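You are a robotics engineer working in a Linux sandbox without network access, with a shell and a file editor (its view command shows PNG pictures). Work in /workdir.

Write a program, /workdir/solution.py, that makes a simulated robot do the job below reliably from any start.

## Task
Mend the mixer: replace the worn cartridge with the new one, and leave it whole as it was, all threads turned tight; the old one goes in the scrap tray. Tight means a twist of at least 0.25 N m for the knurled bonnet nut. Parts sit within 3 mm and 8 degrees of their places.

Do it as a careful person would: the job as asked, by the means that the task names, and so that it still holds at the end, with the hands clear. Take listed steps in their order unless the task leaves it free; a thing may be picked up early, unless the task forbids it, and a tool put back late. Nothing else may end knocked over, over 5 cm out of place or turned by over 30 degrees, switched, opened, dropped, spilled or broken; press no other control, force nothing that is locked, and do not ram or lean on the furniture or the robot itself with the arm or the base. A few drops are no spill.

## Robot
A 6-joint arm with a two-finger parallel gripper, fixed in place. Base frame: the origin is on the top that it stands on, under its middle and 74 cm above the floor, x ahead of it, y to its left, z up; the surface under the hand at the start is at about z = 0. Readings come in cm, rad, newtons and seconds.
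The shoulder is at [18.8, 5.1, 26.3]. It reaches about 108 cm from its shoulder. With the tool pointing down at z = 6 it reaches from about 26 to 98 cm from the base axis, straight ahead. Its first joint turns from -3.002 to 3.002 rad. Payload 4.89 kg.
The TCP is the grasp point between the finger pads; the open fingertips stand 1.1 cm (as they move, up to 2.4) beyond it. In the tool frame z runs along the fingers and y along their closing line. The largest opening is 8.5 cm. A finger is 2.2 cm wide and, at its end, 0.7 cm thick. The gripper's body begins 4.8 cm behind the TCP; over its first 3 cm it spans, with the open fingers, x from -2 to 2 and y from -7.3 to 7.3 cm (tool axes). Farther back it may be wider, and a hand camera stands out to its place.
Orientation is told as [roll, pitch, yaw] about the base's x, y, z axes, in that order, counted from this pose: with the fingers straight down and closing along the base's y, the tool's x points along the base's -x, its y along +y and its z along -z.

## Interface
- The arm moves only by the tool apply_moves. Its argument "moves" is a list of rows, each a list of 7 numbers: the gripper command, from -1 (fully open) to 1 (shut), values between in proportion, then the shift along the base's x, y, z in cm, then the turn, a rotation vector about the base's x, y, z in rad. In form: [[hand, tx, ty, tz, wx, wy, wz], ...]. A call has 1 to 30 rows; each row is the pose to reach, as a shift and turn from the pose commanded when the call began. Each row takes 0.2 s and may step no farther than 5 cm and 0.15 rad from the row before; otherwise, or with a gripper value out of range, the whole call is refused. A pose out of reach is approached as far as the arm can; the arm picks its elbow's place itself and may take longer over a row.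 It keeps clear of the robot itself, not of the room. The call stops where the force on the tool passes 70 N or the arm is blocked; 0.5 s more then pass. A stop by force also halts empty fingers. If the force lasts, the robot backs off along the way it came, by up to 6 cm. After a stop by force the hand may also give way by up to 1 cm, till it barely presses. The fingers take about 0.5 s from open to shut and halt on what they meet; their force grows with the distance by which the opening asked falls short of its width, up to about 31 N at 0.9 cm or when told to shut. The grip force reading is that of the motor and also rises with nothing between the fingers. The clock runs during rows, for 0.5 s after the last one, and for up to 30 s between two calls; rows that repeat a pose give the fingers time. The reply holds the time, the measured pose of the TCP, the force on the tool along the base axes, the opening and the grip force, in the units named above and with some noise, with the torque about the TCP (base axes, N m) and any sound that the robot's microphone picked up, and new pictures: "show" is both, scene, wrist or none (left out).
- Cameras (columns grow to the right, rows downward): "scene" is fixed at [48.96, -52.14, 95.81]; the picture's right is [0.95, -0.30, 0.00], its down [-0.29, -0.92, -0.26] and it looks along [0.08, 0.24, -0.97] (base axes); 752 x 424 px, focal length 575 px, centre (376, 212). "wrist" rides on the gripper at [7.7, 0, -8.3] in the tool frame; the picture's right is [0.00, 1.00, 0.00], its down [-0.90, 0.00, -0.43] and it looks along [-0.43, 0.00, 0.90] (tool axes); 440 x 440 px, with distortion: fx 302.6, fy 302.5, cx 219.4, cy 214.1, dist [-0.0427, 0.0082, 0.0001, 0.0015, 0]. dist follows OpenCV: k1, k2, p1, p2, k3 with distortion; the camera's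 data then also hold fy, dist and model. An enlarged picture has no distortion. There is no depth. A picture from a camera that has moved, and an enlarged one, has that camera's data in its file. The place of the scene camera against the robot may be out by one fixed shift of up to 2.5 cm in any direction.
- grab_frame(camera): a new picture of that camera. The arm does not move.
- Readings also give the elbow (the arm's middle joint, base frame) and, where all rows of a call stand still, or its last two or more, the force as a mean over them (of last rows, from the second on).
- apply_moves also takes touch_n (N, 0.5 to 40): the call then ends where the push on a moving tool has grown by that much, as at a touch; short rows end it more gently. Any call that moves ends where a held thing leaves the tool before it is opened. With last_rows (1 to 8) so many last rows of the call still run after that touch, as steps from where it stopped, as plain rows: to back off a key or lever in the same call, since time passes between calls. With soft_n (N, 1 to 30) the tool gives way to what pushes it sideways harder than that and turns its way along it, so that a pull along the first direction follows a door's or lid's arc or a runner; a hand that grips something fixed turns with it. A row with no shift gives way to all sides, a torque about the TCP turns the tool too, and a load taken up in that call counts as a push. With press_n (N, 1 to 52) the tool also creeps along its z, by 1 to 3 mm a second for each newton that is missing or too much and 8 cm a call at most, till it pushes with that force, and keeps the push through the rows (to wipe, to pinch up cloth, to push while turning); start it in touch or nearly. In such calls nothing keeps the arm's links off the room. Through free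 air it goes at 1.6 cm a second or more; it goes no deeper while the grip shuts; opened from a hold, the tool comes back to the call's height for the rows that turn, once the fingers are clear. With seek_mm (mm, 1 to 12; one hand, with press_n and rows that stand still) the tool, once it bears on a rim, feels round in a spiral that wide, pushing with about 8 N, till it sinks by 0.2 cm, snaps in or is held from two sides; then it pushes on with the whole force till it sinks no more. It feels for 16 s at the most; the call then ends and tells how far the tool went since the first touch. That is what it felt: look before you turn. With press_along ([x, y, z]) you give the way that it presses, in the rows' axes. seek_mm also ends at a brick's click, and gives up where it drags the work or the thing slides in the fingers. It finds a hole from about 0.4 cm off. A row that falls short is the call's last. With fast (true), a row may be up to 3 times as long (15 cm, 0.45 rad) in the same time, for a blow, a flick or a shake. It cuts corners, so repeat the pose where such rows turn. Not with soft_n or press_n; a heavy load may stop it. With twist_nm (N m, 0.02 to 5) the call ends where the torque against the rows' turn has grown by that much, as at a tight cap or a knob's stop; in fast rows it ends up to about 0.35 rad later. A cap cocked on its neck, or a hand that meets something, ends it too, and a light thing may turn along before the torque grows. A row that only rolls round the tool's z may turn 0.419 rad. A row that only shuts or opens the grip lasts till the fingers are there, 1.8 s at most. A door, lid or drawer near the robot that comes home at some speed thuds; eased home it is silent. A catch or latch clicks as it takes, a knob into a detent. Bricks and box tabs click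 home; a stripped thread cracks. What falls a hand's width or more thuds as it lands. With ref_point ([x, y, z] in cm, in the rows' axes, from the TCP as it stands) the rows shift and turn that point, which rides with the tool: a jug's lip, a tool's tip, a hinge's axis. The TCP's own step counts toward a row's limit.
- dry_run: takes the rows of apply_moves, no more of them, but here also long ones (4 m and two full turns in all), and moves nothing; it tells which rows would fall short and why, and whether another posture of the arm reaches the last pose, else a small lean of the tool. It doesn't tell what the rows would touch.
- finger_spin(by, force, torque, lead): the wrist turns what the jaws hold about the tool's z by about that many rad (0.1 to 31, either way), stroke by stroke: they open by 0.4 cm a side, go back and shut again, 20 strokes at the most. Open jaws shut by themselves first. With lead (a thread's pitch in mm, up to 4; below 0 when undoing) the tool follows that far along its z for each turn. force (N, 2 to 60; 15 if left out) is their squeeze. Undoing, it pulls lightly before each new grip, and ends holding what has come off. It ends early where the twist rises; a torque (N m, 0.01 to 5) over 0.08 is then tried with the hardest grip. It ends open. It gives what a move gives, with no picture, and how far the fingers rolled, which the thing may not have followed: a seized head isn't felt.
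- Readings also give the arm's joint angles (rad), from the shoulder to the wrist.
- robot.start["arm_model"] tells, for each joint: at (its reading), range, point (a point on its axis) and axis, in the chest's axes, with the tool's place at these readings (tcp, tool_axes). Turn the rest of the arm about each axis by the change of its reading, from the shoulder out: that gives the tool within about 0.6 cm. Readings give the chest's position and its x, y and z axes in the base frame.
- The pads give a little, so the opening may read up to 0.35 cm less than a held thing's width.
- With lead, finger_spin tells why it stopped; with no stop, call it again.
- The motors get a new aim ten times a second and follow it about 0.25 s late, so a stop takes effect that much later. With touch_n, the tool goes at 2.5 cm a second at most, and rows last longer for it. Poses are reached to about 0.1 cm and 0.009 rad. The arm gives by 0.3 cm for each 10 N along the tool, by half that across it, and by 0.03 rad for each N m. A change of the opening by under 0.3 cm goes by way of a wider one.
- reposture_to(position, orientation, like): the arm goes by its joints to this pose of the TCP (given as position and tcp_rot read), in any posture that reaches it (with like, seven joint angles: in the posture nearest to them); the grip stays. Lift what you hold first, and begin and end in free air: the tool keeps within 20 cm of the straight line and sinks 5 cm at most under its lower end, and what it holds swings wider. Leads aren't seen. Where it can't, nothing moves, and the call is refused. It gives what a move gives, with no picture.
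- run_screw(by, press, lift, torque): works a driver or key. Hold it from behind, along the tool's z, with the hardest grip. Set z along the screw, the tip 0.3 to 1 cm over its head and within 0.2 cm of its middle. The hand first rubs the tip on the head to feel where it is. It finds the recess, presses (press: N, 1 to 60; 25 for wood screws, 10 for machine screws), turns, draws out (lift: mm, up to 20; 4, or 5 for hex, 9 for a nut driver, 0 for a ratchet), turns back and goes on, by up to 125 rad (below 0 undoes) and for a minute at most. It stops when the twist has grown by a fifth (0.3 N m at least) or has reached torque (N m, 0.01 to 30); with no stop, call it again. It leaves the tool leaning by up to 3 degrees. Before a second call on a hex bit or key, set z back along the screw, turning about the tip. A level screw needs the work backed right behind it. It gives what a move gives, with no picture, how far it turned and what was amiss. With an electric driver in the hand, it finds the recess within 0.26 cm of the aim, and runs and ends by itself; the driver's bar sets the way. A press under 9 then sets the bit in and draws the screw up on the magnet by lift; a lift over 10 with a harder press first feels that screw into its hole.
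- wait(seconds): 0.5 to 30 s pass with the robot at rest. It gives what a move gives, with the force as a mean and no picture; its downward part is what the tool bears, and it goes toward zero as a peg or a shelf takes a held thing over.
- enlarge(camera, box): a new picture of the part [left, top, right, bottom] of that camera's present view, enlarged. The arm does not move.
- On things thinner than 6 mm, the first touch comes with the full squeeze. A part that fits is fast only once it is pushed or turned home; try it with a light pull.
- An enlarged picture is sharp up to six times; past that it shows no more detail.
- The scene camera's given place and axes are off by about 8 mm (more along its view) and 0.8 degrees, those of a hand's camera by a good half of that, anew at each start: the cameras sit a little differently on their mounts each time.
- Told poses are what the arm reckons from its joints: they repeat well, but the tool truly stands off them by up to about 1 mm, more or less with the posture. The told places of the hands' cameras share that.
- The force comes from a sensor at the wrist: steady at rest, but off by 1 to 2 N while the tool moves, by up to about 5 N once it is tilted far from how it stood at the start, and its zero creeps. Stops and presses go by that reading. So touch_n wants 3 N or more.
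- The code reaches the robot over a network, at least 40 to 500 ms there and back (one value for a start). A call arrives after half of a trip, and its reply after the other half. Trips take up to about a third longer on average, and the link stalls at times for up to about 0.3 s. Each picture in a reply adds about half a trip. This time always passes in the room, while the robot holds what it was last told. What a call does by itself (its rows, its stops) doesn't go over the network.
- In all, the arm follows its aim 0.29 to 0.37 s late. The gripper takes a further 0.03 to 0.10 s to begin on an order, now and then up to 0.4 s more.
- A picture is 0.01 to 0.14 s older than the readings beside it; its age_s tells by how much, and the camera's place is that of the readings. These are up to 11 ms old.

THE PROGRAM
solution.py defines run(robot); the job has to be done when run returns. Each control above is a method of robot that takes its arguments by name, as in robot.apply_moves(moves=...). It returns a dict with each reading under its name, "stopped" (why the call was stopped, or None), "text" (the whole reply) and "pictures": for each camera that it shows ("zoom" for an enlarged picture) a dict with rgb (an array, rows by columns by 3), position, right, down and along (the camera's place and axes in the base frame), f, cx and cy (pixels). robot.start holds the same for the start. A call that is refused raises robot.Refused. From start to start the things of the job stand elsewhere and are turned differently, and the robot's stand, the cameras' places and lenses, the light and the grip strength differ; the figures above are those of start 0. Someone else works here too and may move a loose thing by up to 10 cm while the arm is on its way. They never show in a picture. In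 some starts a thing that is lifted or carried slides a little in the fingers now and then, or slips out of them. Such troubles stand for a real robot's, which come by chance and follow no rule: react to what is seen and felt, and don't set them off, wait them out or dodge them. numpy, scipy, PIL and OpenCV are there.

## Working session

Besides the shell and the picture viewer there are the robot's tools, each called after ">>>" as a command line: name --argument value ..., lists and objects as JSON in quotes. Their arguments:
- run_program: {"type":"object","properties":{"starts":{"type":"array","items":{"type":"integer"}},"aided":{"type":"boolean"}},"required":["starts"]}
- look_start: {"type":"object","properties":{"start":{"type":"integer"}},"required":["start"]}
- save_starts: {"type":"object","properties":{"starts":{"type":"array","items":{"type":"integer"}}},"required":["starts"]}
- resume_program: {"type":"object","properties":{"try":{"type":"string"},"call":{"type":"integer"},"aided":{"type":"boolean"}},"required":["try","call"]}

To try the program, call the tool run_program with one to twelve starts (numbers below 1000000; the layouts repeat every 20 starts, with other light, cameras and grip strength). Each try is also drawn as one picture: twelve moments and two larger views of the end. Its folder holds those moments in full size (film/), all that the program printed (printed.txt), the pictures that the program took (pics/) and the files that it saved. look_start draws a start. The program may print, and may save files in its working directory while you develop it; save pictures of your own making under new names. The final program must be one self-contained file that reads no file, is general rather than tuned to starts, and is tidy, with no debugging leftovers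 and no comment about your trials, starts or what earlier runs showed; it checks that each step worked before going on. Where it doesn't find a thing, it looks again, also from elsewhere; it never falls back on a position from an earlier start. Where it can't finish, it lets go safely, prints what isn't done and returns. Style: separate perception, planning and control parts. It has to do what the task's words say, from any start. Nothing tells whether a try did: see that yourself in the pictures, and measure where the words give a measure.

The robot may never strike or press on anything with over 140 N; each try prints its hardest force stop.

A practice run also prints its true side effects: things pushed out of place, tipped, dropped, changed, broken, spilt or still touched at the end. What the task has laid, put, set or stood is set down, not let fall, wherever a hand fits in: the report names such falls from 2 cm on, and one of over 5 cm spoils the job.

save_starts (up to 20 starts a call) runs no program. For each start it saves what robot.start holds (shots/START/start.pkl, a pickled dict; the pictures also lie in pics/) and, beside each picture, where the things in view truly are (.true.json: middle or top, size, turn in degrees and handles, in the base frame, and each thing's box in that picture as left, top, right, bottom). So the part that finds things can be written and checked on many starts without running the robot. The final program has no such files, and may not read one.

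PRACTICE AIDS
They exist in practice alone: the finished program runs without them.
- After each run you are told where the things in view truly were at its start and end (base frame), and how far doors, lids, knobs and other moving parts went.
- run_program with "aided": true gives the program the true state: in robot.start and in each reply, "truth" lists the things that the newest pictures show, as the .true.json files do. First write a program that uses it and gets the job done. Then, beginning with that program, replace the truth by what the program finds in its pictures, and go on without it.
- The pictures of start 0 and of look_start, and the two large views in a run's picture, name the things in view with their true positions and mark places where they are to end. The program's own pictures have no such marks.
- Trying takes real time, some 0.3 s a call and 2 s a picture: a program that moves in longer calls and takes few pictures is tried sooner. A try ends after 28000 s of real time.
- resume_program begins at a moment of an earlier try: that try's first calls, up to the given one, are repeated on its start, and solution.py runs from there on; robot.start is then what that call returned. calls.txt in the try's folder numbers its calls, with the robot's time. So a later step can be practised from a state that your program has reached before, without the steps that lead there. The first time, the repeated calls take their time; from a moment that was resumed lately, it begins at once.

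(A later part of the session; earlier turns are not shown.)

View /workdir/runs/015_start63/film.png

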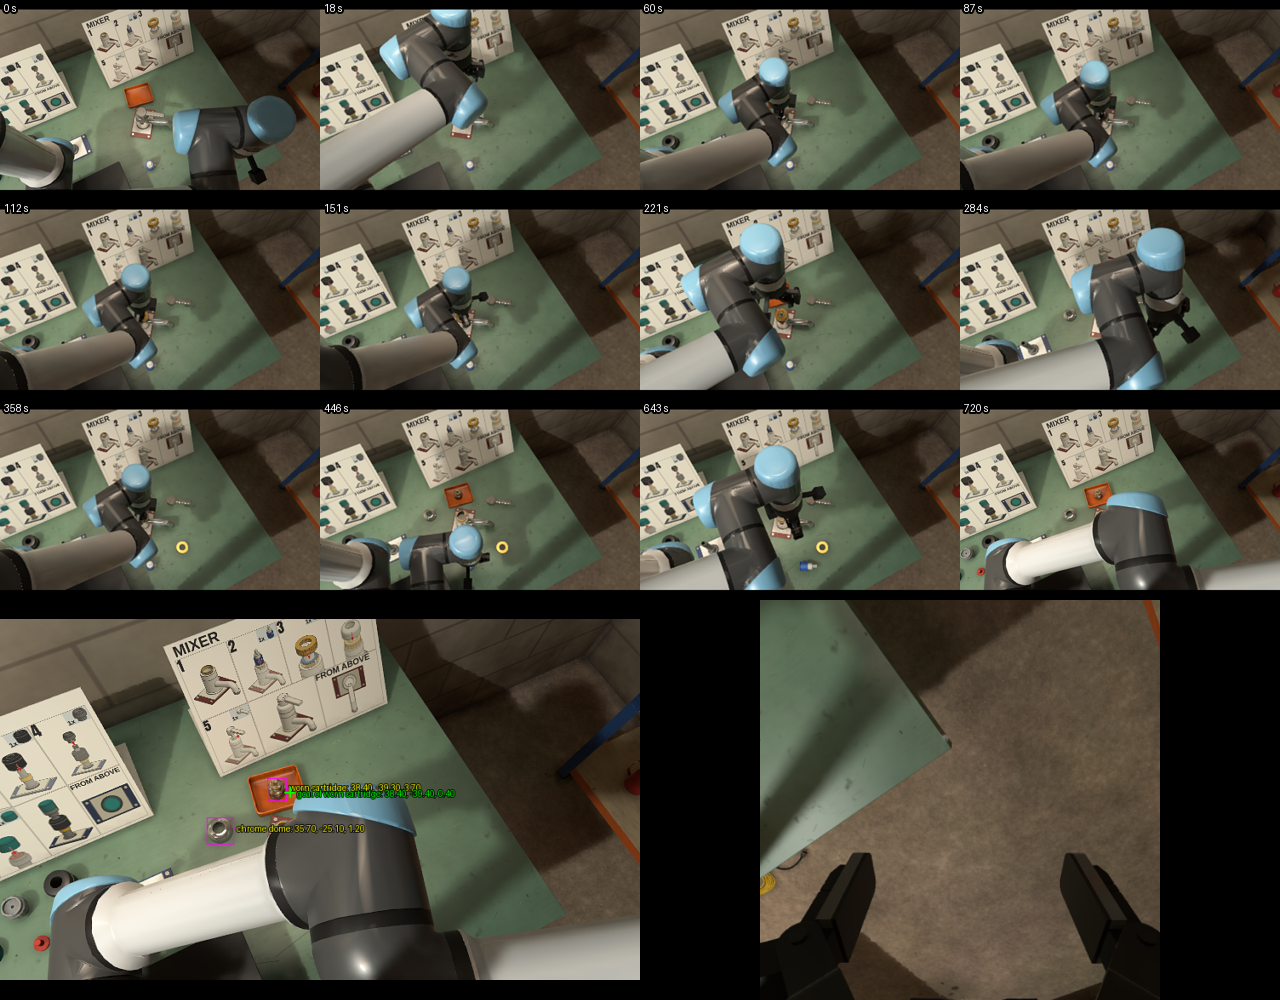

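```bash
cd /workdir && cat build.sh && wc -l src/* && cat src/a_head.py src/b_parts.py
```

```text
#!/bin/bash
# build.sh dev [extra] | final
cd /workdir
if [ "$1" = final ]; then cat src/[a-g]_*.py | grep -v '#DEV' > solution.py
else cat src/[a-g]_*.py $2 dev/rec2.py > solution.py; fi
python -m py_compile solution.py && wc -l solution.py; rm -rf __pycache__
  146 src/a_head.py
  158 src/b_parts.py
  433 src/c_percept.py
  116 src/d_mixer.py
  334 src/e_plan.py
  153 src/f_control.py
  483 src/g_job.py
 1823 total
"""Replace the cartridge of a mixer tap.

The lever, the dome and the bonnet nut come off and are laid on free spots of the bench, the worn
cartridge goes in the scrap tray, the new one goes in with its lug in the slot, and the tap is built
up again. Lengths are in cm, angles in rad and forces in N, all in the robot's base frame.
"""
import functools
import itertools
import math
import re
from dataclasses import dataclass, replace

import cv2
import numpy as np
from scipy import ndimage, optimize, spatial
from scipy.spatial.transform import Rotation

TURN = 2 * math.pi
QUARTER = math.pi / 2
AHEAD, LEFT, UP = np.eye(3)


class Trouble(Exception):
    """A step cannot be done."""


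class Setback(Exception):
    """A step went wrong and can be tried again."""


# ======================================================================================
# Geometry
# ======================================================================================

def wrap(angle):
    return (angle + math.pi) % TURN - math.pi


def heading(yaw):
    return np.array([math.cos(yaw), math.sin(yaw)])


def at(xy, z):
    return np.array([xy[0], xy[1], z], float)


def apart(a, b):
    """The distance between two points as seen from above."""
    return math.hypot(a[0] - b[0], a[1] - b[1])


def unit(vectors):
    return vectors / np.maximum(np.linalg.norm(vectors, axis=-1, keepdims=True), 1e-9)


def turned(rotvec):
    return cv2.Rodrigues(np.asarray(rotvec, float))[0]


def spread(low, high, spacing):
    """Evenly spaced values between two bounds, half a step off each."""
    count = max(1, round(abs(high - low) / spacing))
    return low + (high - low) * (np.arange(count) + 0.5) / count


@dataclass(frozen=True, eq=False)
class Place:
    """A frame: its origin, and its axes as columns."""
    origin: np.ndarray
    axes: np.ndarray

    @staticmethod
    def upright(origin, yaw=0.0):
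        return Place(np.asarray(origin, float), turned(yaw * UP))

    def __call__(self, points):
        return self.origin + np.asarray(points) @ self.axes.T

    def __matmul__(self, inner):
        return Place(self(inner.origin), self.axes @ inner.axes)

    @property
    def inverse(self):
        return Place(-self.origin @ self.axes, self.axes.T)

    @property
    def yaw(self):
        return math.atan2(self.axes[1, 0], self.axes[0, 0])

    @property
    def slant(self):
        """How far its z axis is from pointing up."""
        return math.acos(np.clip(self.axes[2, 2], -1, 1))

    def shifted(self, shift):
        return Place(self.origin + shift, self.axes)

    def swung(self, rotvec, pivot):
        turn = turned(rotvec)
        return Place(pivot + turn @ (self.origin - pivot), turn @ self.axes)


FINGERS_DOWN = np.diag([-1.0, 1.0, -1.0])
FULL_OPENING = 8.5
PAD_HALF = 1.1
CAMERA_POINT = np.array([7.7, 0.0, -8.3])


def fingertips(opening):
    """How far the fingertips stand beyond the TCP; they swing forward as they shut."""
    return math.sqrt(5.7 ** 2 - (opening / 2 - 0.6) ** 2) - 3.28


@dataclass(frozen=True, eq=False)
class Pose:
    """A pose of the hand. At yaw 0 its camera looks toward +x; a positive tilt raises the camera's side.

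    The yaw is not wrapped: it also tells how the wrist is wound.
    """
    point: np.ndarray
    yaw: float
    tilt: float = 0.0

    @property
    def axes(self):
        return turned(self.yaw * UP) @ turned(self.tilt * LEFT) @ FINGERS_DOWN

    @property
    def place(self):
        return Place(self.point, self.axes)

    def at_height(self, z):
        return replace(self, point=at(self.point, z))

    def raised(self, dz):
        return replace(self, point=self.point + dz * UP)

    def backed(self, distance):
        return replace(self, point=self.point - distance * self.axes[:, 2])

    def wound_near(self, yaw):
        return replace(self, yaw=yaw + wrap(self.yaw - yaw))

    def toward(self, other, share):
        return Pose(self.point + share * (other.point - self.point),
                    self.yaw + share * (other.yaw - self.yaw), self.tilt + share * (other.tilt - self.tilt))


# ======================================================================================
# The mixer and its parts
# ======================================================================================

SPACING = 0.2


class Lathe:
    """A solid of revolution. Its profile of (radius, height) runs out along the foot and up the outside."""

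    def __init__(self, colour, profile):
        self.colour = colour
        corners = np.array(profile, float)
        sides = np.roll(corners, -1, 0) - corners
        outward = unit(sides[:, ::-1] * [1, -1])
        self.creases, self.before, self.after = self._revolve(zip(corners, np.roll(outward, 1, 0), outward), SPACING)
        self.bands = np.array([(corner + share * side, normal) for corner, side, normal in zip(corners, sides, outward)
                               for share in spread(0, 1, SPACING / np.linalg.norm(side))])
        self.skin, self.normals = self._revolve(self.bands, 5 * SPACING)
        section = np.zeros((800, 800), np.uint8)
        cv2.fillPoly(section, [np.round(corners * 100 + [0, 50]).astype(np.int32)], 1)
        self.section = cv2.erode(section, np.ones((5, 5))).astype(bool)

    @staticmethod
    def _revolve(entries, spacing):
        """Carries each entry, a point of the profile with its normals, round the axis."""
        return np.swapaxes([[at(out * heading(angle), up) for out, up in entry] for entry in entries if entry[0][0] > 0
                            for angle in spread(0, TURN, spacing / entry[0][0])], 0, 1)

    def contains(self, points):
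        row, column = points[..., 2] * 100 + 50.5, np.hypot(points[..., 0], points[..., 1]) * 100 + 0.5
        return self.section[np.clip(row, 0, 799).astype(int), np.clip(column, 0, 799).astype(int)]

    def edges(self, eye):
        """Points and tangents of the sharp creases, and of the lines where the surface turns away from the eye."""
        sight = eye - self.creases
        rims = self.creases[((self.before * self.after).sum(1) < 0.85)
                            | ((sight * self.before).sum(1) * (sight * self.after).sum(1) < 0)]
        radius, z = self.bands[self.bands[:, 1, 0] > 0.99, 0].T
        away = max(math.hypot(eye[0], eye[1]), 1e-6)
        flanks = [at(r * heading(math.atan2(eye[1], eye[0]) + side * math.acos(r / away)), h)
                  for side in (1, -1) for r, h in zip(radius, z) if r < away]
        return np.vstack([rims, *flanks]), np.vstack([unit(np.cross(UP, rims))] + [UP] * len(flanks))


class Block:
    """A box between two corners, with its edges rounded by a radius."""

    def __init__(self, colour, low, high, rounding=0.0):
        self.colour, self.low, self.high, self.rounding = colour, np.array(low), np.array(high), rounding
        creases, skin = [], []
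        for axis, direction in enumerate(np.eye(3)):
            along = [spread(a, b, SPACING) if k == axis else (a, b) for k, (a, b) in enumerate(zip(low, high))]
            creases += [(point, direction, self._face(point, axis - 1), self._face(point, axis - 2))
                        for point in itertools.product(*along)]
            across = [(a, b) if k == axis else spread(a, b, min(0.5, (b - a) / 3))
                      for k, (a, b) in enumerate(zip(low, high))]
            skin += [(point, self._face(point, axis)) for point in itertools.product(*across)]
        self.creases, self.tangents, self.before, self.after = np.swapaxes(creases, 0, 1)
        self.skin, self.normals = np.swapaxes(skin, 0, 1)

    def _face(self, point, axis):
        return np.eye(3)[axis] * (1 if point[axis] == self.high[axis] else -1)

    def contains(self, points):
        inset = 0.02 + 0.45 * self.rounding
        return ((points > self.low + inset) & (points < self.high - inset)).all(-1)

    def edges(self, eye):
        """Points and tangents of the edges. A rounded one shows only where the surface turns away from the eye."""
        if not self.rounding:
            return self.creases, self.tangents
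        before, after = (((eye - self.creases) * face).sum(1, keepdims=True) for face in (self.before, self.after))
        grazing = unit(np.abs(after) * self.before + np.abs(before) * self.after)
        points, shown = self.creases + self.rounding * (grazing - self.before - self.after), (before * after < 0).ravel()
        return points[shown], self.tangents[shown]


@dataclass(eq=False)
class Part:
    """A part in its own frame: the origin in the middle of its foot, z along the mixer's axis, x toward the spout."""
    name: str
    solids: list
    seat: float             # the height of its foot in the whole mixer
    width: float            # its width where it is held when upright
    spare: float            # how much of it then stays below the fingertips
    waist: tuple            # the height and the width at which it is held when it has fallen over
    lying: tuple = (0,)     # the rolls about its axis, in degrees, at which it can lie on its side
    keyed: bool = False     # whether it fits at one yaw only

    def __post_init__(self):
        self.hull = np.vstack([points for solid in self.solids for points in (solid.creases[::2], solid.skin)])
        self.height = self.hull[:, 2].max()
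        self.middle = (self.hull.min(0) + self.hull.max(0)) / 2
        self.radius = np.linalg.norm(self.hull - self.middle, axis=1).max()

    def _in_sight(self, points, eye):
        rays = points[:, None] + unit(eye - points)[:, None] * np.arange(0.06, 5, 0.15)[:, None]
        return ~np.any([solid.contains(rays).any(1) for solid in self.solids], 0)

    def edges(self, eye):
        """The edges that show from a point: points and tangents."""
        points, tangents = (np.vstack(column) for column in zip(*(solid.edges(eye) for solid in self.solids)))
        seen = self._in_sight(points, eye)
        return points[seen], tangents[seen]

    def patches(self, eye, up):
        """The surface points that show from a point, by colour. Chrome that mirrors the bench is left out."""
        for solid in self.solids:
            sight = unit(eye - solid.skin)
            facing = (sight * solid.normals).sum(1)
            seen = facing > 0.25
            if solid.colour == "chrome":
                seen &= (2 * facing[:, None] * solid.normals - sight) @ up > 0.3
            yield solid.colour, solid.skin[seen][self._in_sight(solid.skin[seen], eye)]

    def resting(self, axes, xy, floor=0.0):
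        """Its place when it rests on a level, turned so, with its middle over a point."""
        return Place(at(xy[:2] - (axes @ self.middle)[:2], floor - (self.hull @ axes[2]).min()), axes)

    def attitudes(self):
        """The ways in which it can rest, each as its axes at all yaws."""
        yaws = np.arange(0, TURN, 0.6 / self.radius)
        flat = [np.eye(3)] + [turned(math.pi * AHEAD)] * int(self.height < self.width)
        lying = [turned(QUARTER * AHEAD) @ turned(math.radians(roll) * UP) for roll in self.lying]
        return ([[turned(yaw * UP) @ axes for yaw in (yaws if self.keyed else [0.0])] for axes in flat]
                + [[turned(yaw * UP) @ axes for yaw in yaws] for axes in lying])


def cartridge(body, top):
    return [Lathe(body, [(0, 0), (1.5, 0), (1.75, 0.3), (1.75, 3.14), (1.2, 3.2), (0, 3.2)]),
            Lathe(top, [(0, 3.2), (1.2, 3.2), (1.2, 4.7), (0, 4.7)]),
            Block(top, (-0.44, -0.44, 4.7), (0.44, 0.44, 6.53)),
            Block(top, (1.73, -0.27, 2.2), (2.03, 0.27, 3.1))]


LEVER = Part("lever", [Lathe("chrome", [(0, 0), (1.893, 0), (1.893, 2.21), (1.594, 2.52), (0, 2.52)]),
                       Block("chrome", (1.4, -0.8, 1.7), (8.35, 0.8, 2.3), 0.15)],
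             seat=11.5, width=3.8, spare=0.25, waist=(0.3, 3.8), lying=(-8, 188), keyed=True)
DOME = Part("dome", [Lathe("chrome", [(2.38, 0), (2.56, 0), (2.56, 1.55), (2.48, 1.92), (2.25, 2.2), (1.85, 2.4),
                                      (1.295, 2.45), (1.295, 2.33), (2.0, 2.1), (2.38, 1.6)])],
            seat=8.8, width=5.1, spare=0.25, waist=(0.7, 5.1))
NUT = Part("nut", [Lathe("brass", [(2.05, 0), (2.305, 0), (2.305, 1.5), (1.25, 1.5), (1.25, 1.1), (2.05, 1.1)])],
           seat=8.9, width=4.6, spare=0.2, waist=(0.75, 4.6))
WORN = Part("worn cartridge", cartridge("rust", "rust"),
            seat=6.8, width=2.4, spare=3.42, waist=(4.7, 2.4), lying=(-45,))
NEW = Part("new cartridge", cartridge("blue", "white"),
           seat=6.8, width=0.9, spare=4.88, waist=(4.7, 2.4), lying=(-45,), keyed=True)

DOTS = np.array([[0.8, -0.4, 2.53], [0.8, 0.4, 2.53]])      # the red and the blue one, on the lever
PLATE_HALF, PLATE_TOP = (4.2, 6.2), 0.3                     # along and across the spout
BODY_RADIUS, BODY_TOP = 2.7, 10.0
SPOUT_REACH, SPOUT_HALF, SPOUT_TOP = 13.5, 1.1, 7.5
THREAD_LEAD, THREAD_TURNS = 0.15, 3.05
TRAY_HALF, TRAY_FLOOR, TRAY_TOP = (5.5, 4.5), 0.4, 2.5
BENCH_HUE = np.array([-0.24, -0.12])                        # log(R/G) and log(B/G) under white light
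```

```bash
cd /workdir && cat src/c_percept.py
```

```text
# ======================================================================================
# Perception
# ======================================================================================

def sample(field, pixels):
    """The field's values at the pixels; 0 outside the picture."""
    flat = np.clip(pixels, -9, 9999).astype(np.float32).reshape(-1, pixels.shape[-2], 2)
    values = cv2.remap(field.astype(np.float32, copy=False), flat, None, cv2.INTER_LINEAR)
    return values.reshape(pixels.shape[:-1] + field.shape[2:])


class View:
    """A picture with its camera. Its colours are balanced so that the bench has its own green."""

    def __init__(self, picture, cast=None):
        self.told = Place(np.array(picture["position"], float),
                          np.array([picture["right"], picture["down"], picture["along"]], float).T)
        self.camera = self.told
        self.focal = np.array([picture["f"], picture.get("fy", picture["f"])])
        self.middle = np.array([picture["cx"], picture["cy"]]) - 0.5
        self.dist = picture.get("dist")
        self.size = np.array(picture["rgb"].shape[1::-1])
        self.rgb = cv2.GaussianBlur(picture["rgb"].astype(np.float32), (0, 0), 0.8)
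        self.log = np.log(self.rgb + 6)
        hue = self.log[..., ::2] - self.log[..., 1:2]
        if cast is None:
            greenish = (hue @ [1.2, 0.8] < -0.2) & (hue.max(-1) < 0.1) & (self.rgb[..., 1] > 45)
            cast = np.median(hue[greenish], 0) - BENCH_HUE if greenish.mean() > 0.02 else np.zeros(2)
        self.cast = cast
        self.redness, self.blueness = np.moveaxis(hue - cast.astype(np.float32), -1, 0)
        self.clear = np.ones(self.redness.shape, np.uint8)
        self._jaws, self._colours, self._edges = None, {}, None

    def remount(self, mount):
        """Corrects the told place of the camera by a shift and a turn in the camera's own axes."""
        self.camera = self.told @ Place(mount[:3], turned(mount[3:]))
        return self

    def hide(self, points):
        """Marks the pixels that a convex body covers."""
        cv2.fillConvexPoly(self.clear, cv2.convexHull(np.round(self.project(points)).astype(np.int32)), 0)

    def hide_fingers(self, hand, opening):
        """Marks the pixels that the fingers cover."""
        self._jaws = hand, opening
        tip, gap = fingertips(opening) + 0.1, opening / 2 - 0.15
        pad = [(x, gap + y, tip - z) for x in (-1.25, 1.25) for y, z in ((0, 0), (0.9, 0), (2, 4), (0, 4))]
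        link = [(x, y, z) for x in (-1.6, 1.6)
                for y, z in ((gap + 0.5, tip - 1.6), (gap + 1.8, tip - 1.6), (8, -5), (0, -6), (gap, tip - 4))]
        for piece, side in itertools.product((pad, link), (1, -1)):
            self.hide(hand(np.array(piece) * [1, side, 1]))
        return self

    def sees(self, points):
        """Which points are in the picture and not behind a finger."""
        pixels = self.project(points)
        seen = sample(self.clear, pixels) > 0.9
        if self._jaws is not None:
            hand, opening = self._jaws
            between = np.abs(hand.inverse(points)[..., 1]) < opening / 2 - 0.1
            seen |= between & ((pixels > 0) & (pixels < self.size - 1)).all(-1)
        return seen

    def project(self, points):
        local = self.camera.inverse(points)
        xy = local[..., :2] / np.maximum(local[..., 2:], 0.1)
        if self.dist is not None:
            k1, k2, p1, p2, _ = self.dist
            x, y = np.clip(xy[..., 0], -1.2, 1.2), np.clip(xy[..., 1], -1.2, 1.2)
            r2 = x * x + y * y
            xy = xy * (1 + k1 * r2 + k2 * r2 * r2)[..., None] + np.stack(
                [2 * p1 * x * y + p2 * (r2 + 2 * x * x), p1 * (r2 + 2 * y * y) + 2 * p2 * x * y], -1)
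        return self.middle + self.focal * xy

    def on_level(self, pixel, z):
        """The point at height z that a pixel shows."""
        xy = (np.asarray(pixel, float) - self.middle) / self.focal
        if self.dist is not None:
            xy = cv2.undistortPoints(xy.reshape(1, 1, 2), np.eye(3), np.asarray(self.dist, float)).ravel()
        ray = self.camera.axes @ np.r_[xy, 1.0]
        return self.camera.origin + ray * (z - self.camera.origin[2]) / min(ray[2], -1e-3)

    def scale(self, point):
        """Pixels per cm at a point."""
        return self.focal[0] / max(self.camera.inverse(point)[2], 0.1)

    def across(self, points, tangents):
        """The directions in the picture across lines through the points."""
        return unit(self.project(points + 0.01 * tangents) - self.project(points))[:, ::-1] * [1, -1]

    def colour(self, name):
        """How surely each pixel has the colour, from 0 to 1."""
        if name not in self._colours:
            r, b = self.redness, self.blueness
            margins = {
                "bench": (-r - 0.12, r + 0.8, 0.06 - b, (b + 0.45) / 2),
                "red": (r - 0.14, (b + 0.12 + 0.25 * r) / 2, (0.3 - b) / 2),
                "orange": ((r - 0.25) / 2, (-b - 0.02 - 0.25 * r) / 2, (r + 0.55 * b) / 2),
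                "blue": ((b - 0.2) / 2, (b - r - 0.3) / 2),
                "brass": ((-b - 0.22) / 2, r + 0.02, (-0.6 * b - r) / 2),
                "white": (r + 0.12, 0.3 - r, (0.2 - b) / 2, (b + 0.35) / 2),
                "chrome": (r + 0.12, 0.45 - r, (0.3 - b) / 2, (b + 0.4) / 2),
                "rust": (r + 0.02, 0.7 - r, (-b - 0.05) / 2),
            }[name]
            sure = np.clip(0.5 + np.minimum.reduce(margins) / 0.08, 0, 1)
            self._colours[name] = (sure * self.clear).astype(np.float32)
        return self._colours[name]

    @property
    def edges(self):
        if self._edges is None:
            self._edges = Edges(self)
        return self._edges


class Edges:
    """The edges of a picture, to a fraction of a pixel and with their directions."""

    BINS = 12

    def __init__(self, view):
        tone = np.sqrt(cv2.GaussianBlur(view.rgb, (0, 0), 0.7) + 4)
        slope = cv2.Sobel(tone, -1, 1, 0) + 1j * cv2.Sobel(tone, -1, 0, 1)
        doubled = (slope * slope).sum(-1)
        strength, angle = np.sqrt(np.abs(doubled)), np.angle(doubled) / 2
        pixels = np.stack(np.meshgrid(np.arange(view.size[0]), np.arange(view.size[1])), -1)
        normals = np.stack([np.cos(angle), np.sin(angle)], -1)
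        before, after = sample(strength, pixels - normals), sample(strength, pixels + normals)
        floor = np.maximum(3 * np.median(strength), 1.25 * cv2.GaussianBlur(strength, (0, 0), 3))
        ridge = (strength > before) & (strength >= after) & (strength > floor)
        offset = (after - before)[ridge] / (2 * (2 * strength - before - after)[ridge])
        self.pixels = pixels[ridge] + normals[ridge] * offset[:, None]
        self.angles = angle[ridge]
        self.distance = np.array([
            cv2.distanceTransform((~ridge | (np.abs(np.sin(angle - k * math.pi / self.BINS)) > 0.3)).astype(np.uint8),
                                  cv2.DIST_L2, 3) for k in range(self.BINS)])
        self.tree = spatial.cKDTree(self._key(self.pixels, self.angles))

    @staticmethod
    def _key(pixels, angles):
        return np.c_[pixels, 6 * np.cos(2 * angles), 6 * np.sin(2 * angles)]

    def gaps(self, pixels, normals):
        """How far the nearest edge of about the same direction is from each pixel."""
        bins = np.round(np.arctan2(normals[:, 1], normals[:, 0]) * self.BINS / math.pi).astype(int) % self.BINS
        index = np.clip(pixels + 0.5, 0, np.array(self.distance.shape[:0:-1]) - 1).astype(np.int32)
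        return self.distance[bins, index[..., 1], index[..., 0]] + np.abs(pixels - index).max(-1)

    def nearest(self, pixels, normals, reach):
        """The nearest edge point of about the same direction for each pixel, and whether it is within reach."""
        if not len(self.pixels):
            return pixels, np.zeros(len(pixels), bool)
        angles = np.arctan2(normals[:, 1], normals[:, 0])
        index = self.tree.query(self._key(pixels, angles))[1]
        way = self.pixels[index] - pixels
        near = (np.abs((way * normals).sum(1)) < reach) & (np.linalg.norm(way, axis=1) < reach + 2)
        return self.pixels[index], near & (np.abs(np.sin(self.angles[index] - angles)) < 0.35)


class Grid:
    """A square map of the bench round a point."""

    def __init__(self, middle, half, cell):
        count = round(half / cell)
        self.cell, self.corner = cell, np.asarray(middle[:2], float) - count * cell
        steps = np.arange(2 * count + 1) * cell
        self.xy = self.corner + np.stack(np.meshgrid(steps, steps, indexing="ij"), -1)

    def pixels(self, view, z):
        return view.project(np.dstack([self.xy, np.full(self.xy.shape[:2], z)]))

    def index(self, points):
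        index = np.round((np.asarray(points)[..., :2] - self.corner) / self.cell).astype(int)
        return tuple(np.moveaxis(np.clip(index, 0, len(self.xy) - 1), -1, 0))

    def distance(self, point):
        return np.linalg.norm(self.xy - point[:2], axis=-1)

    def peak(self, layer):
        index = np.unravel_index(np.argmax(layer), layer.shape)
        return layer[index], self.xy[index]


def mean_over(layer, stencil):
    return cv2.filter2D(layer, -1, (stencil / stencil.sum()).astype(np.float32), borderType=cv2.BORDER_CONSTANT)


@dataclass(frozen=True)
class Sighting:
    """A part's place, with the shares of its edges, its surface and its surroundings that the pictures bear out."""
    place: Place
    edges: float
    colour: float
    length: float
    surroundings: float = 0.8

    @property
    def merit(self):
        return self.length * (self.edges - 0.3 - 0.5 * (1 - self.colour))

    @property
    def sure(self):
        return min(self.edges, self.colour) > 0.45 and self.edges + 0.5 * self.colour + 0.4 * self.surroundings > 1.28

    def __lt__(self, other):
        return self.merit < other.merit


def outline(part, place, view):
    """The part's edge points that the view shows: in the part's frame, as pixels, and their normals."""
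    points, tangents = part.edges(place.inverse(view.camera.origin))
    placed = place(points)
    return points, view.project(placed), view.across(placed, tangents @ place.axes.T)


def colour_match(part, place, view, shifts):
    """For each shift in pixels, how many of the part's surface points have their colour, and how many are seen."""
    right, seen = np.zeros(len(shifts)), np.zeros(len(shifts))
    for colour, points in part.patches(place.inverse(view.camera.origin), place.axes[2]):
        if len(points):
            pixels = view.project(place(points)) + shifts[:, None]
            right += sample(view.colour(colour), pixels).sum(1)
            seen += sample(view.clear, pixels).sum(1)
    return right, seen


def appraise(part, place, views):
    """How well the views bear out that the part is at the place."""
    found = expected = right = seen = 0.0
    for view in views:
        points, pixels, normals = outline(part, place, view)
        shown = view.sees(place(points))
        found += view.edges.nearest(pixels, normals, max(1.3, 0.05 * view.scale(place.origin)))[1][shown].sum()
        expected += shown.sum()
        right, seen = np.add((right, seen), np.ravel(colour_match(part, place, view, np.zeros((1, 2)))))
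    return Sighting(place, found / max(expected, 20), (right + 2) / (seen + 3), expected * SPACING)


def slide(part, place, views, shifts, tolerance):
    """The shift that lays the part best on the views: (merit, place)."""
    merit, middle = np.zeros(len(shifts)), place(part.middle)
    for view in views:
        _, pixels, normals = outline(part, place, view)
        moves = (view.project(middle + shifts) - view.project(middle)).astype(np.float32)
        gaps = view.edges.gaps(pixels[::2].astype(np.float32) + moves[:, None], normals[::2])
        right, seen = colour_match(part, place, view, moves)
        near = np.clip(1.2 - gaps / (tolerance * view.scale(middle)), 0, 1).mean(1)
        merit += len(pixels) * (near - 0.5 + 0.5 * right / max(seen.max(), 5))
    return merit.max(), place.shifted(shifts[merit.argmax()])


def refine(part, place, views, freedom, frame=np.eye(3)):
    """Draws the part's edges onto those of the views.

    `freedom` tells how far the place may well be out: along the three axes of the frame, and about them.
    """
    moved = np.zeros(6)
    stiffness = np.diag(0.04 / np.array(freedom) ** 2)
    for reach in (0.3, 0.25, 0.2, 0.15, 0.12, 0.09, 0.07, 0.05, 0.05):
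        pivot = place(part.middle)
        lhs, rhs = stiffness.copy(), -stiffness @ moved
        for view in views:
            points, pixels, normals = outline(part, place, view)
            scale = view.scale(pivot)
            within = max(1.5, reach * scale)
            targets, near = view.edges.nearest(pixels, normals, within)
            misses = ((targets - pixels) * normals).sum(1)
            placed = place(points)
            slopes = np.stack([((view.project(placed + 0.01 * axis) - pixels) * normals).sum(1) / 0.01
                               for axis in frame.T], -1)
            jacobian = np.c_[slopes, np.cross((placed - pivot) @ frame, slopes)] / scale
            weights = near * (1 - (misses / within) ** 2) ** 2 * view.sees(placed)
            lhs += jacobian.T @ (jacobian * weights[:, None])
            rhs += jacobian.T @ (weights * misses) / scale
        step = np.linalg.solve(lhs, rhs)
        moved += step
        place = place.swung(frame @ step[3:], pivot).shifted(frame @ step[:3])
    return appraise(part, place, views)


def level_shifts(radius, step):
    return Grid((0, 0), radius, step).xy.reshape(-1, 2) @ np.eye(2, 3)


def best_fit(part, places, views, shifts, tolerance, freedom, frame=np.eye(3)):
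    """Slides the part over the views from each of the places, and refines the likeliest."""
    tries = sorted((slide(part, place, views, shifts, tolerance) for place in places), key=lambda entry: -entry[0])
    return max(refine(part, place, views, freedom, frame) for _, place in tries[:3])


def polish(part, sighting, views, freedom):
    """Searches finely round a sighting, since edges that run side by side can hold a fit a little off."""
    turns = [angle * axis for axis, free in zip(np.eye(3), freedom[3:]) if free > 0.2
             for angle in (-0.08, -0.05, -0.02, 0.02, 0.05, 0.08)]
    places = [sighting.place.swung(turn, sighting.place(part.middle)) for turn in turns]
    return max(sighting, best_fit(part, places, views, level_shifts(0.4, 0.08), 0.13, freedom))


def spin_cartridge(part, place, views, freedom):
    """Turns a cartridge about its own axis till its stem and its lug lie on those in the views."""
    def spun(start, angle):
        return start.swung(angle * start.axes[:, 2], start.origin)

    square = max(appraise(part, spun(place, angle), views) for angle in spread(0, TURN, 0.12)).place
    return max(refine(part, spun(square, k * QUARTER), views, freedom) for k in range(4))


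def find_resting(part, views, near, radius):
    """The best sighting of the part at rest on the bench, in any attitude, with its middle near a point."""
    freedom = (2, 2, 0.2, 0.05, 0.05, 0.5)
    attitudes = part.attitudes()
    if part is LEVER:
        dotted = all(find_dots(view, at(near, DOTS[0, 2]), radius + 3) is not None for view in views)
        attitudes = attitudes[:1] if dotted else attitudes
    found = [best_fit(part, [part.resting(axes, near) for axes in attitude], views, level_shifts(radius, 0.25),
                      0.3, freedom) for attitude in attitudes]
    best = max(polish(part, sighting, views, freedom) for sighting in sorted(found)[-2:])
    if part is NEW:
        best = spin_cartridge(part, best.place, views, freedom)
    return replace(best, surroundings=openness(part, best.place, views))


def openness(part, place, views):
    """The share of a band round the part that shows the bench, the plate or the tray: none does round a drawing."""
    shares = []
    for view in views:
        body = np.zeros_like(view.clear)
        for solid in part.solids:
            cv2.fillConvexPoly(body, cv2.convexHull(np.round(view.project(place(solid.creases))).astype(np.int32)), 1)
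        gap = cv2.distanceTransform(1 - body, cv2.DIST_L2, 3) / view.scale(place.origin)
        ground = np.minimum(view.colour("bench") + view.colour("red") + view.colour("orange"), 1)
        shares += list(ground[(gap > 0.3) & (gap < 1.2) & (view.clear > 0)])
    return np.mean(shares) if shares else 0.0


def settled(part, place):
    """The place of a resting part without the small errors that put it askew or off the bench."""
    if place.slant < 0.06:
        place = Place.upright(place.origin, place.yaw)
    lowest = place(part.hull)[:, 2].min()
    return place.shifted(-lowest * UP) if lowest < 0.25 else place


def find_on_mixer(part, views, mixer):
    """The best sighting of the part on the mixer: in its seat, or caught above it, straight or askew."""
    seat = mixer.shifted(part.seat * UP)
    straight = best_fit(part, [seat.shifted(z * UP) for z in np.arange(-0.2, 4.6, 0.1)], views,
                        level_shifts(0.1, 0.05), 0.1, (0.05, 0.05, 0.3, 0.02, 0.02, 0.1))
    freedom = (1, 1, 1, 0.3, 0.3, 0.3)
    if part is NEW and straight.place.origin[2] > part.seat + 0.4:
        straight = spin_cartridge(part, straight.place, views, freedom)
    if straight.sure and straight.edges > 0.62:
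        return straight
    places = []
    for slant in np.arange(0, 1.6 if part is LEVER else 0.7, 0.17):
        for yaw in np.arange(0, TURN, 0.2 if part is LEVER else 0.17 / max(slant, 0.02)):
            lean = turned(slant * at(heading(yaw + QUARTER), 0))
            places.append(seat @ Place(np.zeros(3), lean @ turned(yaw * UP) if part is LEVER else lean))
    shifts = np.vstack([level_shifts(1.0, 0.25) + z * UP for z in np.arange(0, 4.1, 0.25)])
    askew = polish(part, best_fit(part, places, views, shifts, 0.25, freedom), views, freedom)
    if part is NEW:
        askew = spin_cartridge(part, askew.place, views, freedom)
    return replace(askew, surroundings=0.55) if askew.edges > straight.edges + 0.08 else straight


def find_held(part, place, view, hand):
    """The best sighting of a part between the fingers, where it may have slid down or swung from the place."""
    slid = [place.shifted(-drop * UP) for drop in np.arange(-0.3, part.height / 2, 0.15)]
    shifts = np.outer(np.linspace(-0.1, 0.1, 5), hand.axes[:, 1])
    straight = best_fit(part, slid, [view], shifts, 0.1, (0.01, 0.2, 0.5, 0.003, 0.003, 0.05), hand.axes)
    swung = [start.swung(angle * hand.axes[:, 1], hand(1.5 * UP))
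             for start in slid[::2] for angle in np.radians(np.arange(-24, 25, 6))]
    free = best_fit(part, [straight.place] + swung * int(straight.edges < 0.75), [view], level_shifts(0.4, 0.08),
                    0.12, (0.5, 0.3, 0.5, 0.01, 0.1, 0.05), hand.axes)
    return free if part is LEVER or free.edges > straight.edges + 0.1 else straight


def find_tray(views, grid):
    """The scrap tray, an orange oblong with no orange round it: its place, or None."""
    pixels = [grid.pixels(view, TRAY_TOP - 0.3) for view in views]
    seen = sum(sample(view.clear, where) for view, where in zip(views, pixels))
    orange = sum(sample(view.colour("orange"), where) for view, where in zip(views, pixels))
    evidence = ((2 * orange - seen) / np.maximum(seen, 1)).astype(np.float32)
    offsets = Grid((0, 0), 8, grid.cell).xy
    best, place = 0.2, None
    for yaw in spread(0, math.pi, 0.05):
        inside = (np.abs(offsets @ turned(yaw * UP)[:2, :2]) < TRAY_HALF).all(-1)
        score, middle = grid.peak(mean_over(evidence, inside))
        if score > best:
            best, place = score, Place.upright(at(middle, 0), yaw)
    find_tray.dbg = best  #DEV
    return place


def likely_spots(part, views, earlier, grid, taken):
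    """Points of the bench where the part may lie, the likeliest first.

    The new cartridge shows by its blue. Any other part shows by hiding the bench, and by what has changed
    since earlier views from the same poses, where there are such.
    """
    signs = green = seen = 0.0
    for view, before in itertools.zip_longest(views, earlier):
        pixels = grid.pixels(view, 1.8)
        shown, bench = sample(view.clear, pixels), sample(view.colour("bench"), pixels)
        sign = sample(view.colour("blue"), pixels) if part is NEW else shown - bench
        if before is not None and part is not NEW:
            change = cv2.blur(sample(view.log, pixels) - sample(before.log, grid.pixels(before, 1.8)), (2, 2))
            sign *= np.clip((np.ptp(change, axis=-1) + 0.3 * np.abs(change[..., 1])) / 0.1 - 0.7, 0, 1)
        signs, green, seen = signs + sign, green + bench, seen + shown
    ring = np.abs(Grid((0, 0), 10, grid.cell).distance(np.zeros(2)) - part.radius - 2) < 1
    evidence = ndimage.gaussian_filter(signs / np.maximum(seen, 1.5) * ~taken, 0.4 * part.radius / grid.cell)
    evidence *= 0.3 + 0.7 * mean_over(green / np.maximum(seen, 1), ring) ** 2
    doubtful = []
    for _ in range(6):
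        strength, spot = grid.peak(evidence)
        evidence[grid.distance(spot) < 4.5] = 0
        showing = [view for view in views if view.sees(at(spot, 1.8)[None])[0]]
        if strength > 0.03 and showing:
            sighting = find_resting(part, showing, spot, 3.0)
            print("spot", part.name, spot.round(1), round(float(strength), 2), "e%.2f c%.2f" % (sighting.edges, sighting.colour))  #DEV
            if sighting.sure:
                yield sighting.place(part.middle)
            else:
                doubtful.append((strength + sighting.edges + 0.5 * sighting.colour, spot))
    yield from (spot for _, spot in sorted(doubtful, key=lambda entry: -entry[0])[:3])


def is_bare(view, points):
    """Whether nothing lies on the bench under the points, as far as the view shows it."""
    pixels = view.project(points * [1, 1, 0] + UP)
    return (sample(view.clear, pixels) - sample(view.colour("bench"), pixels)).mean() < 0.15
```

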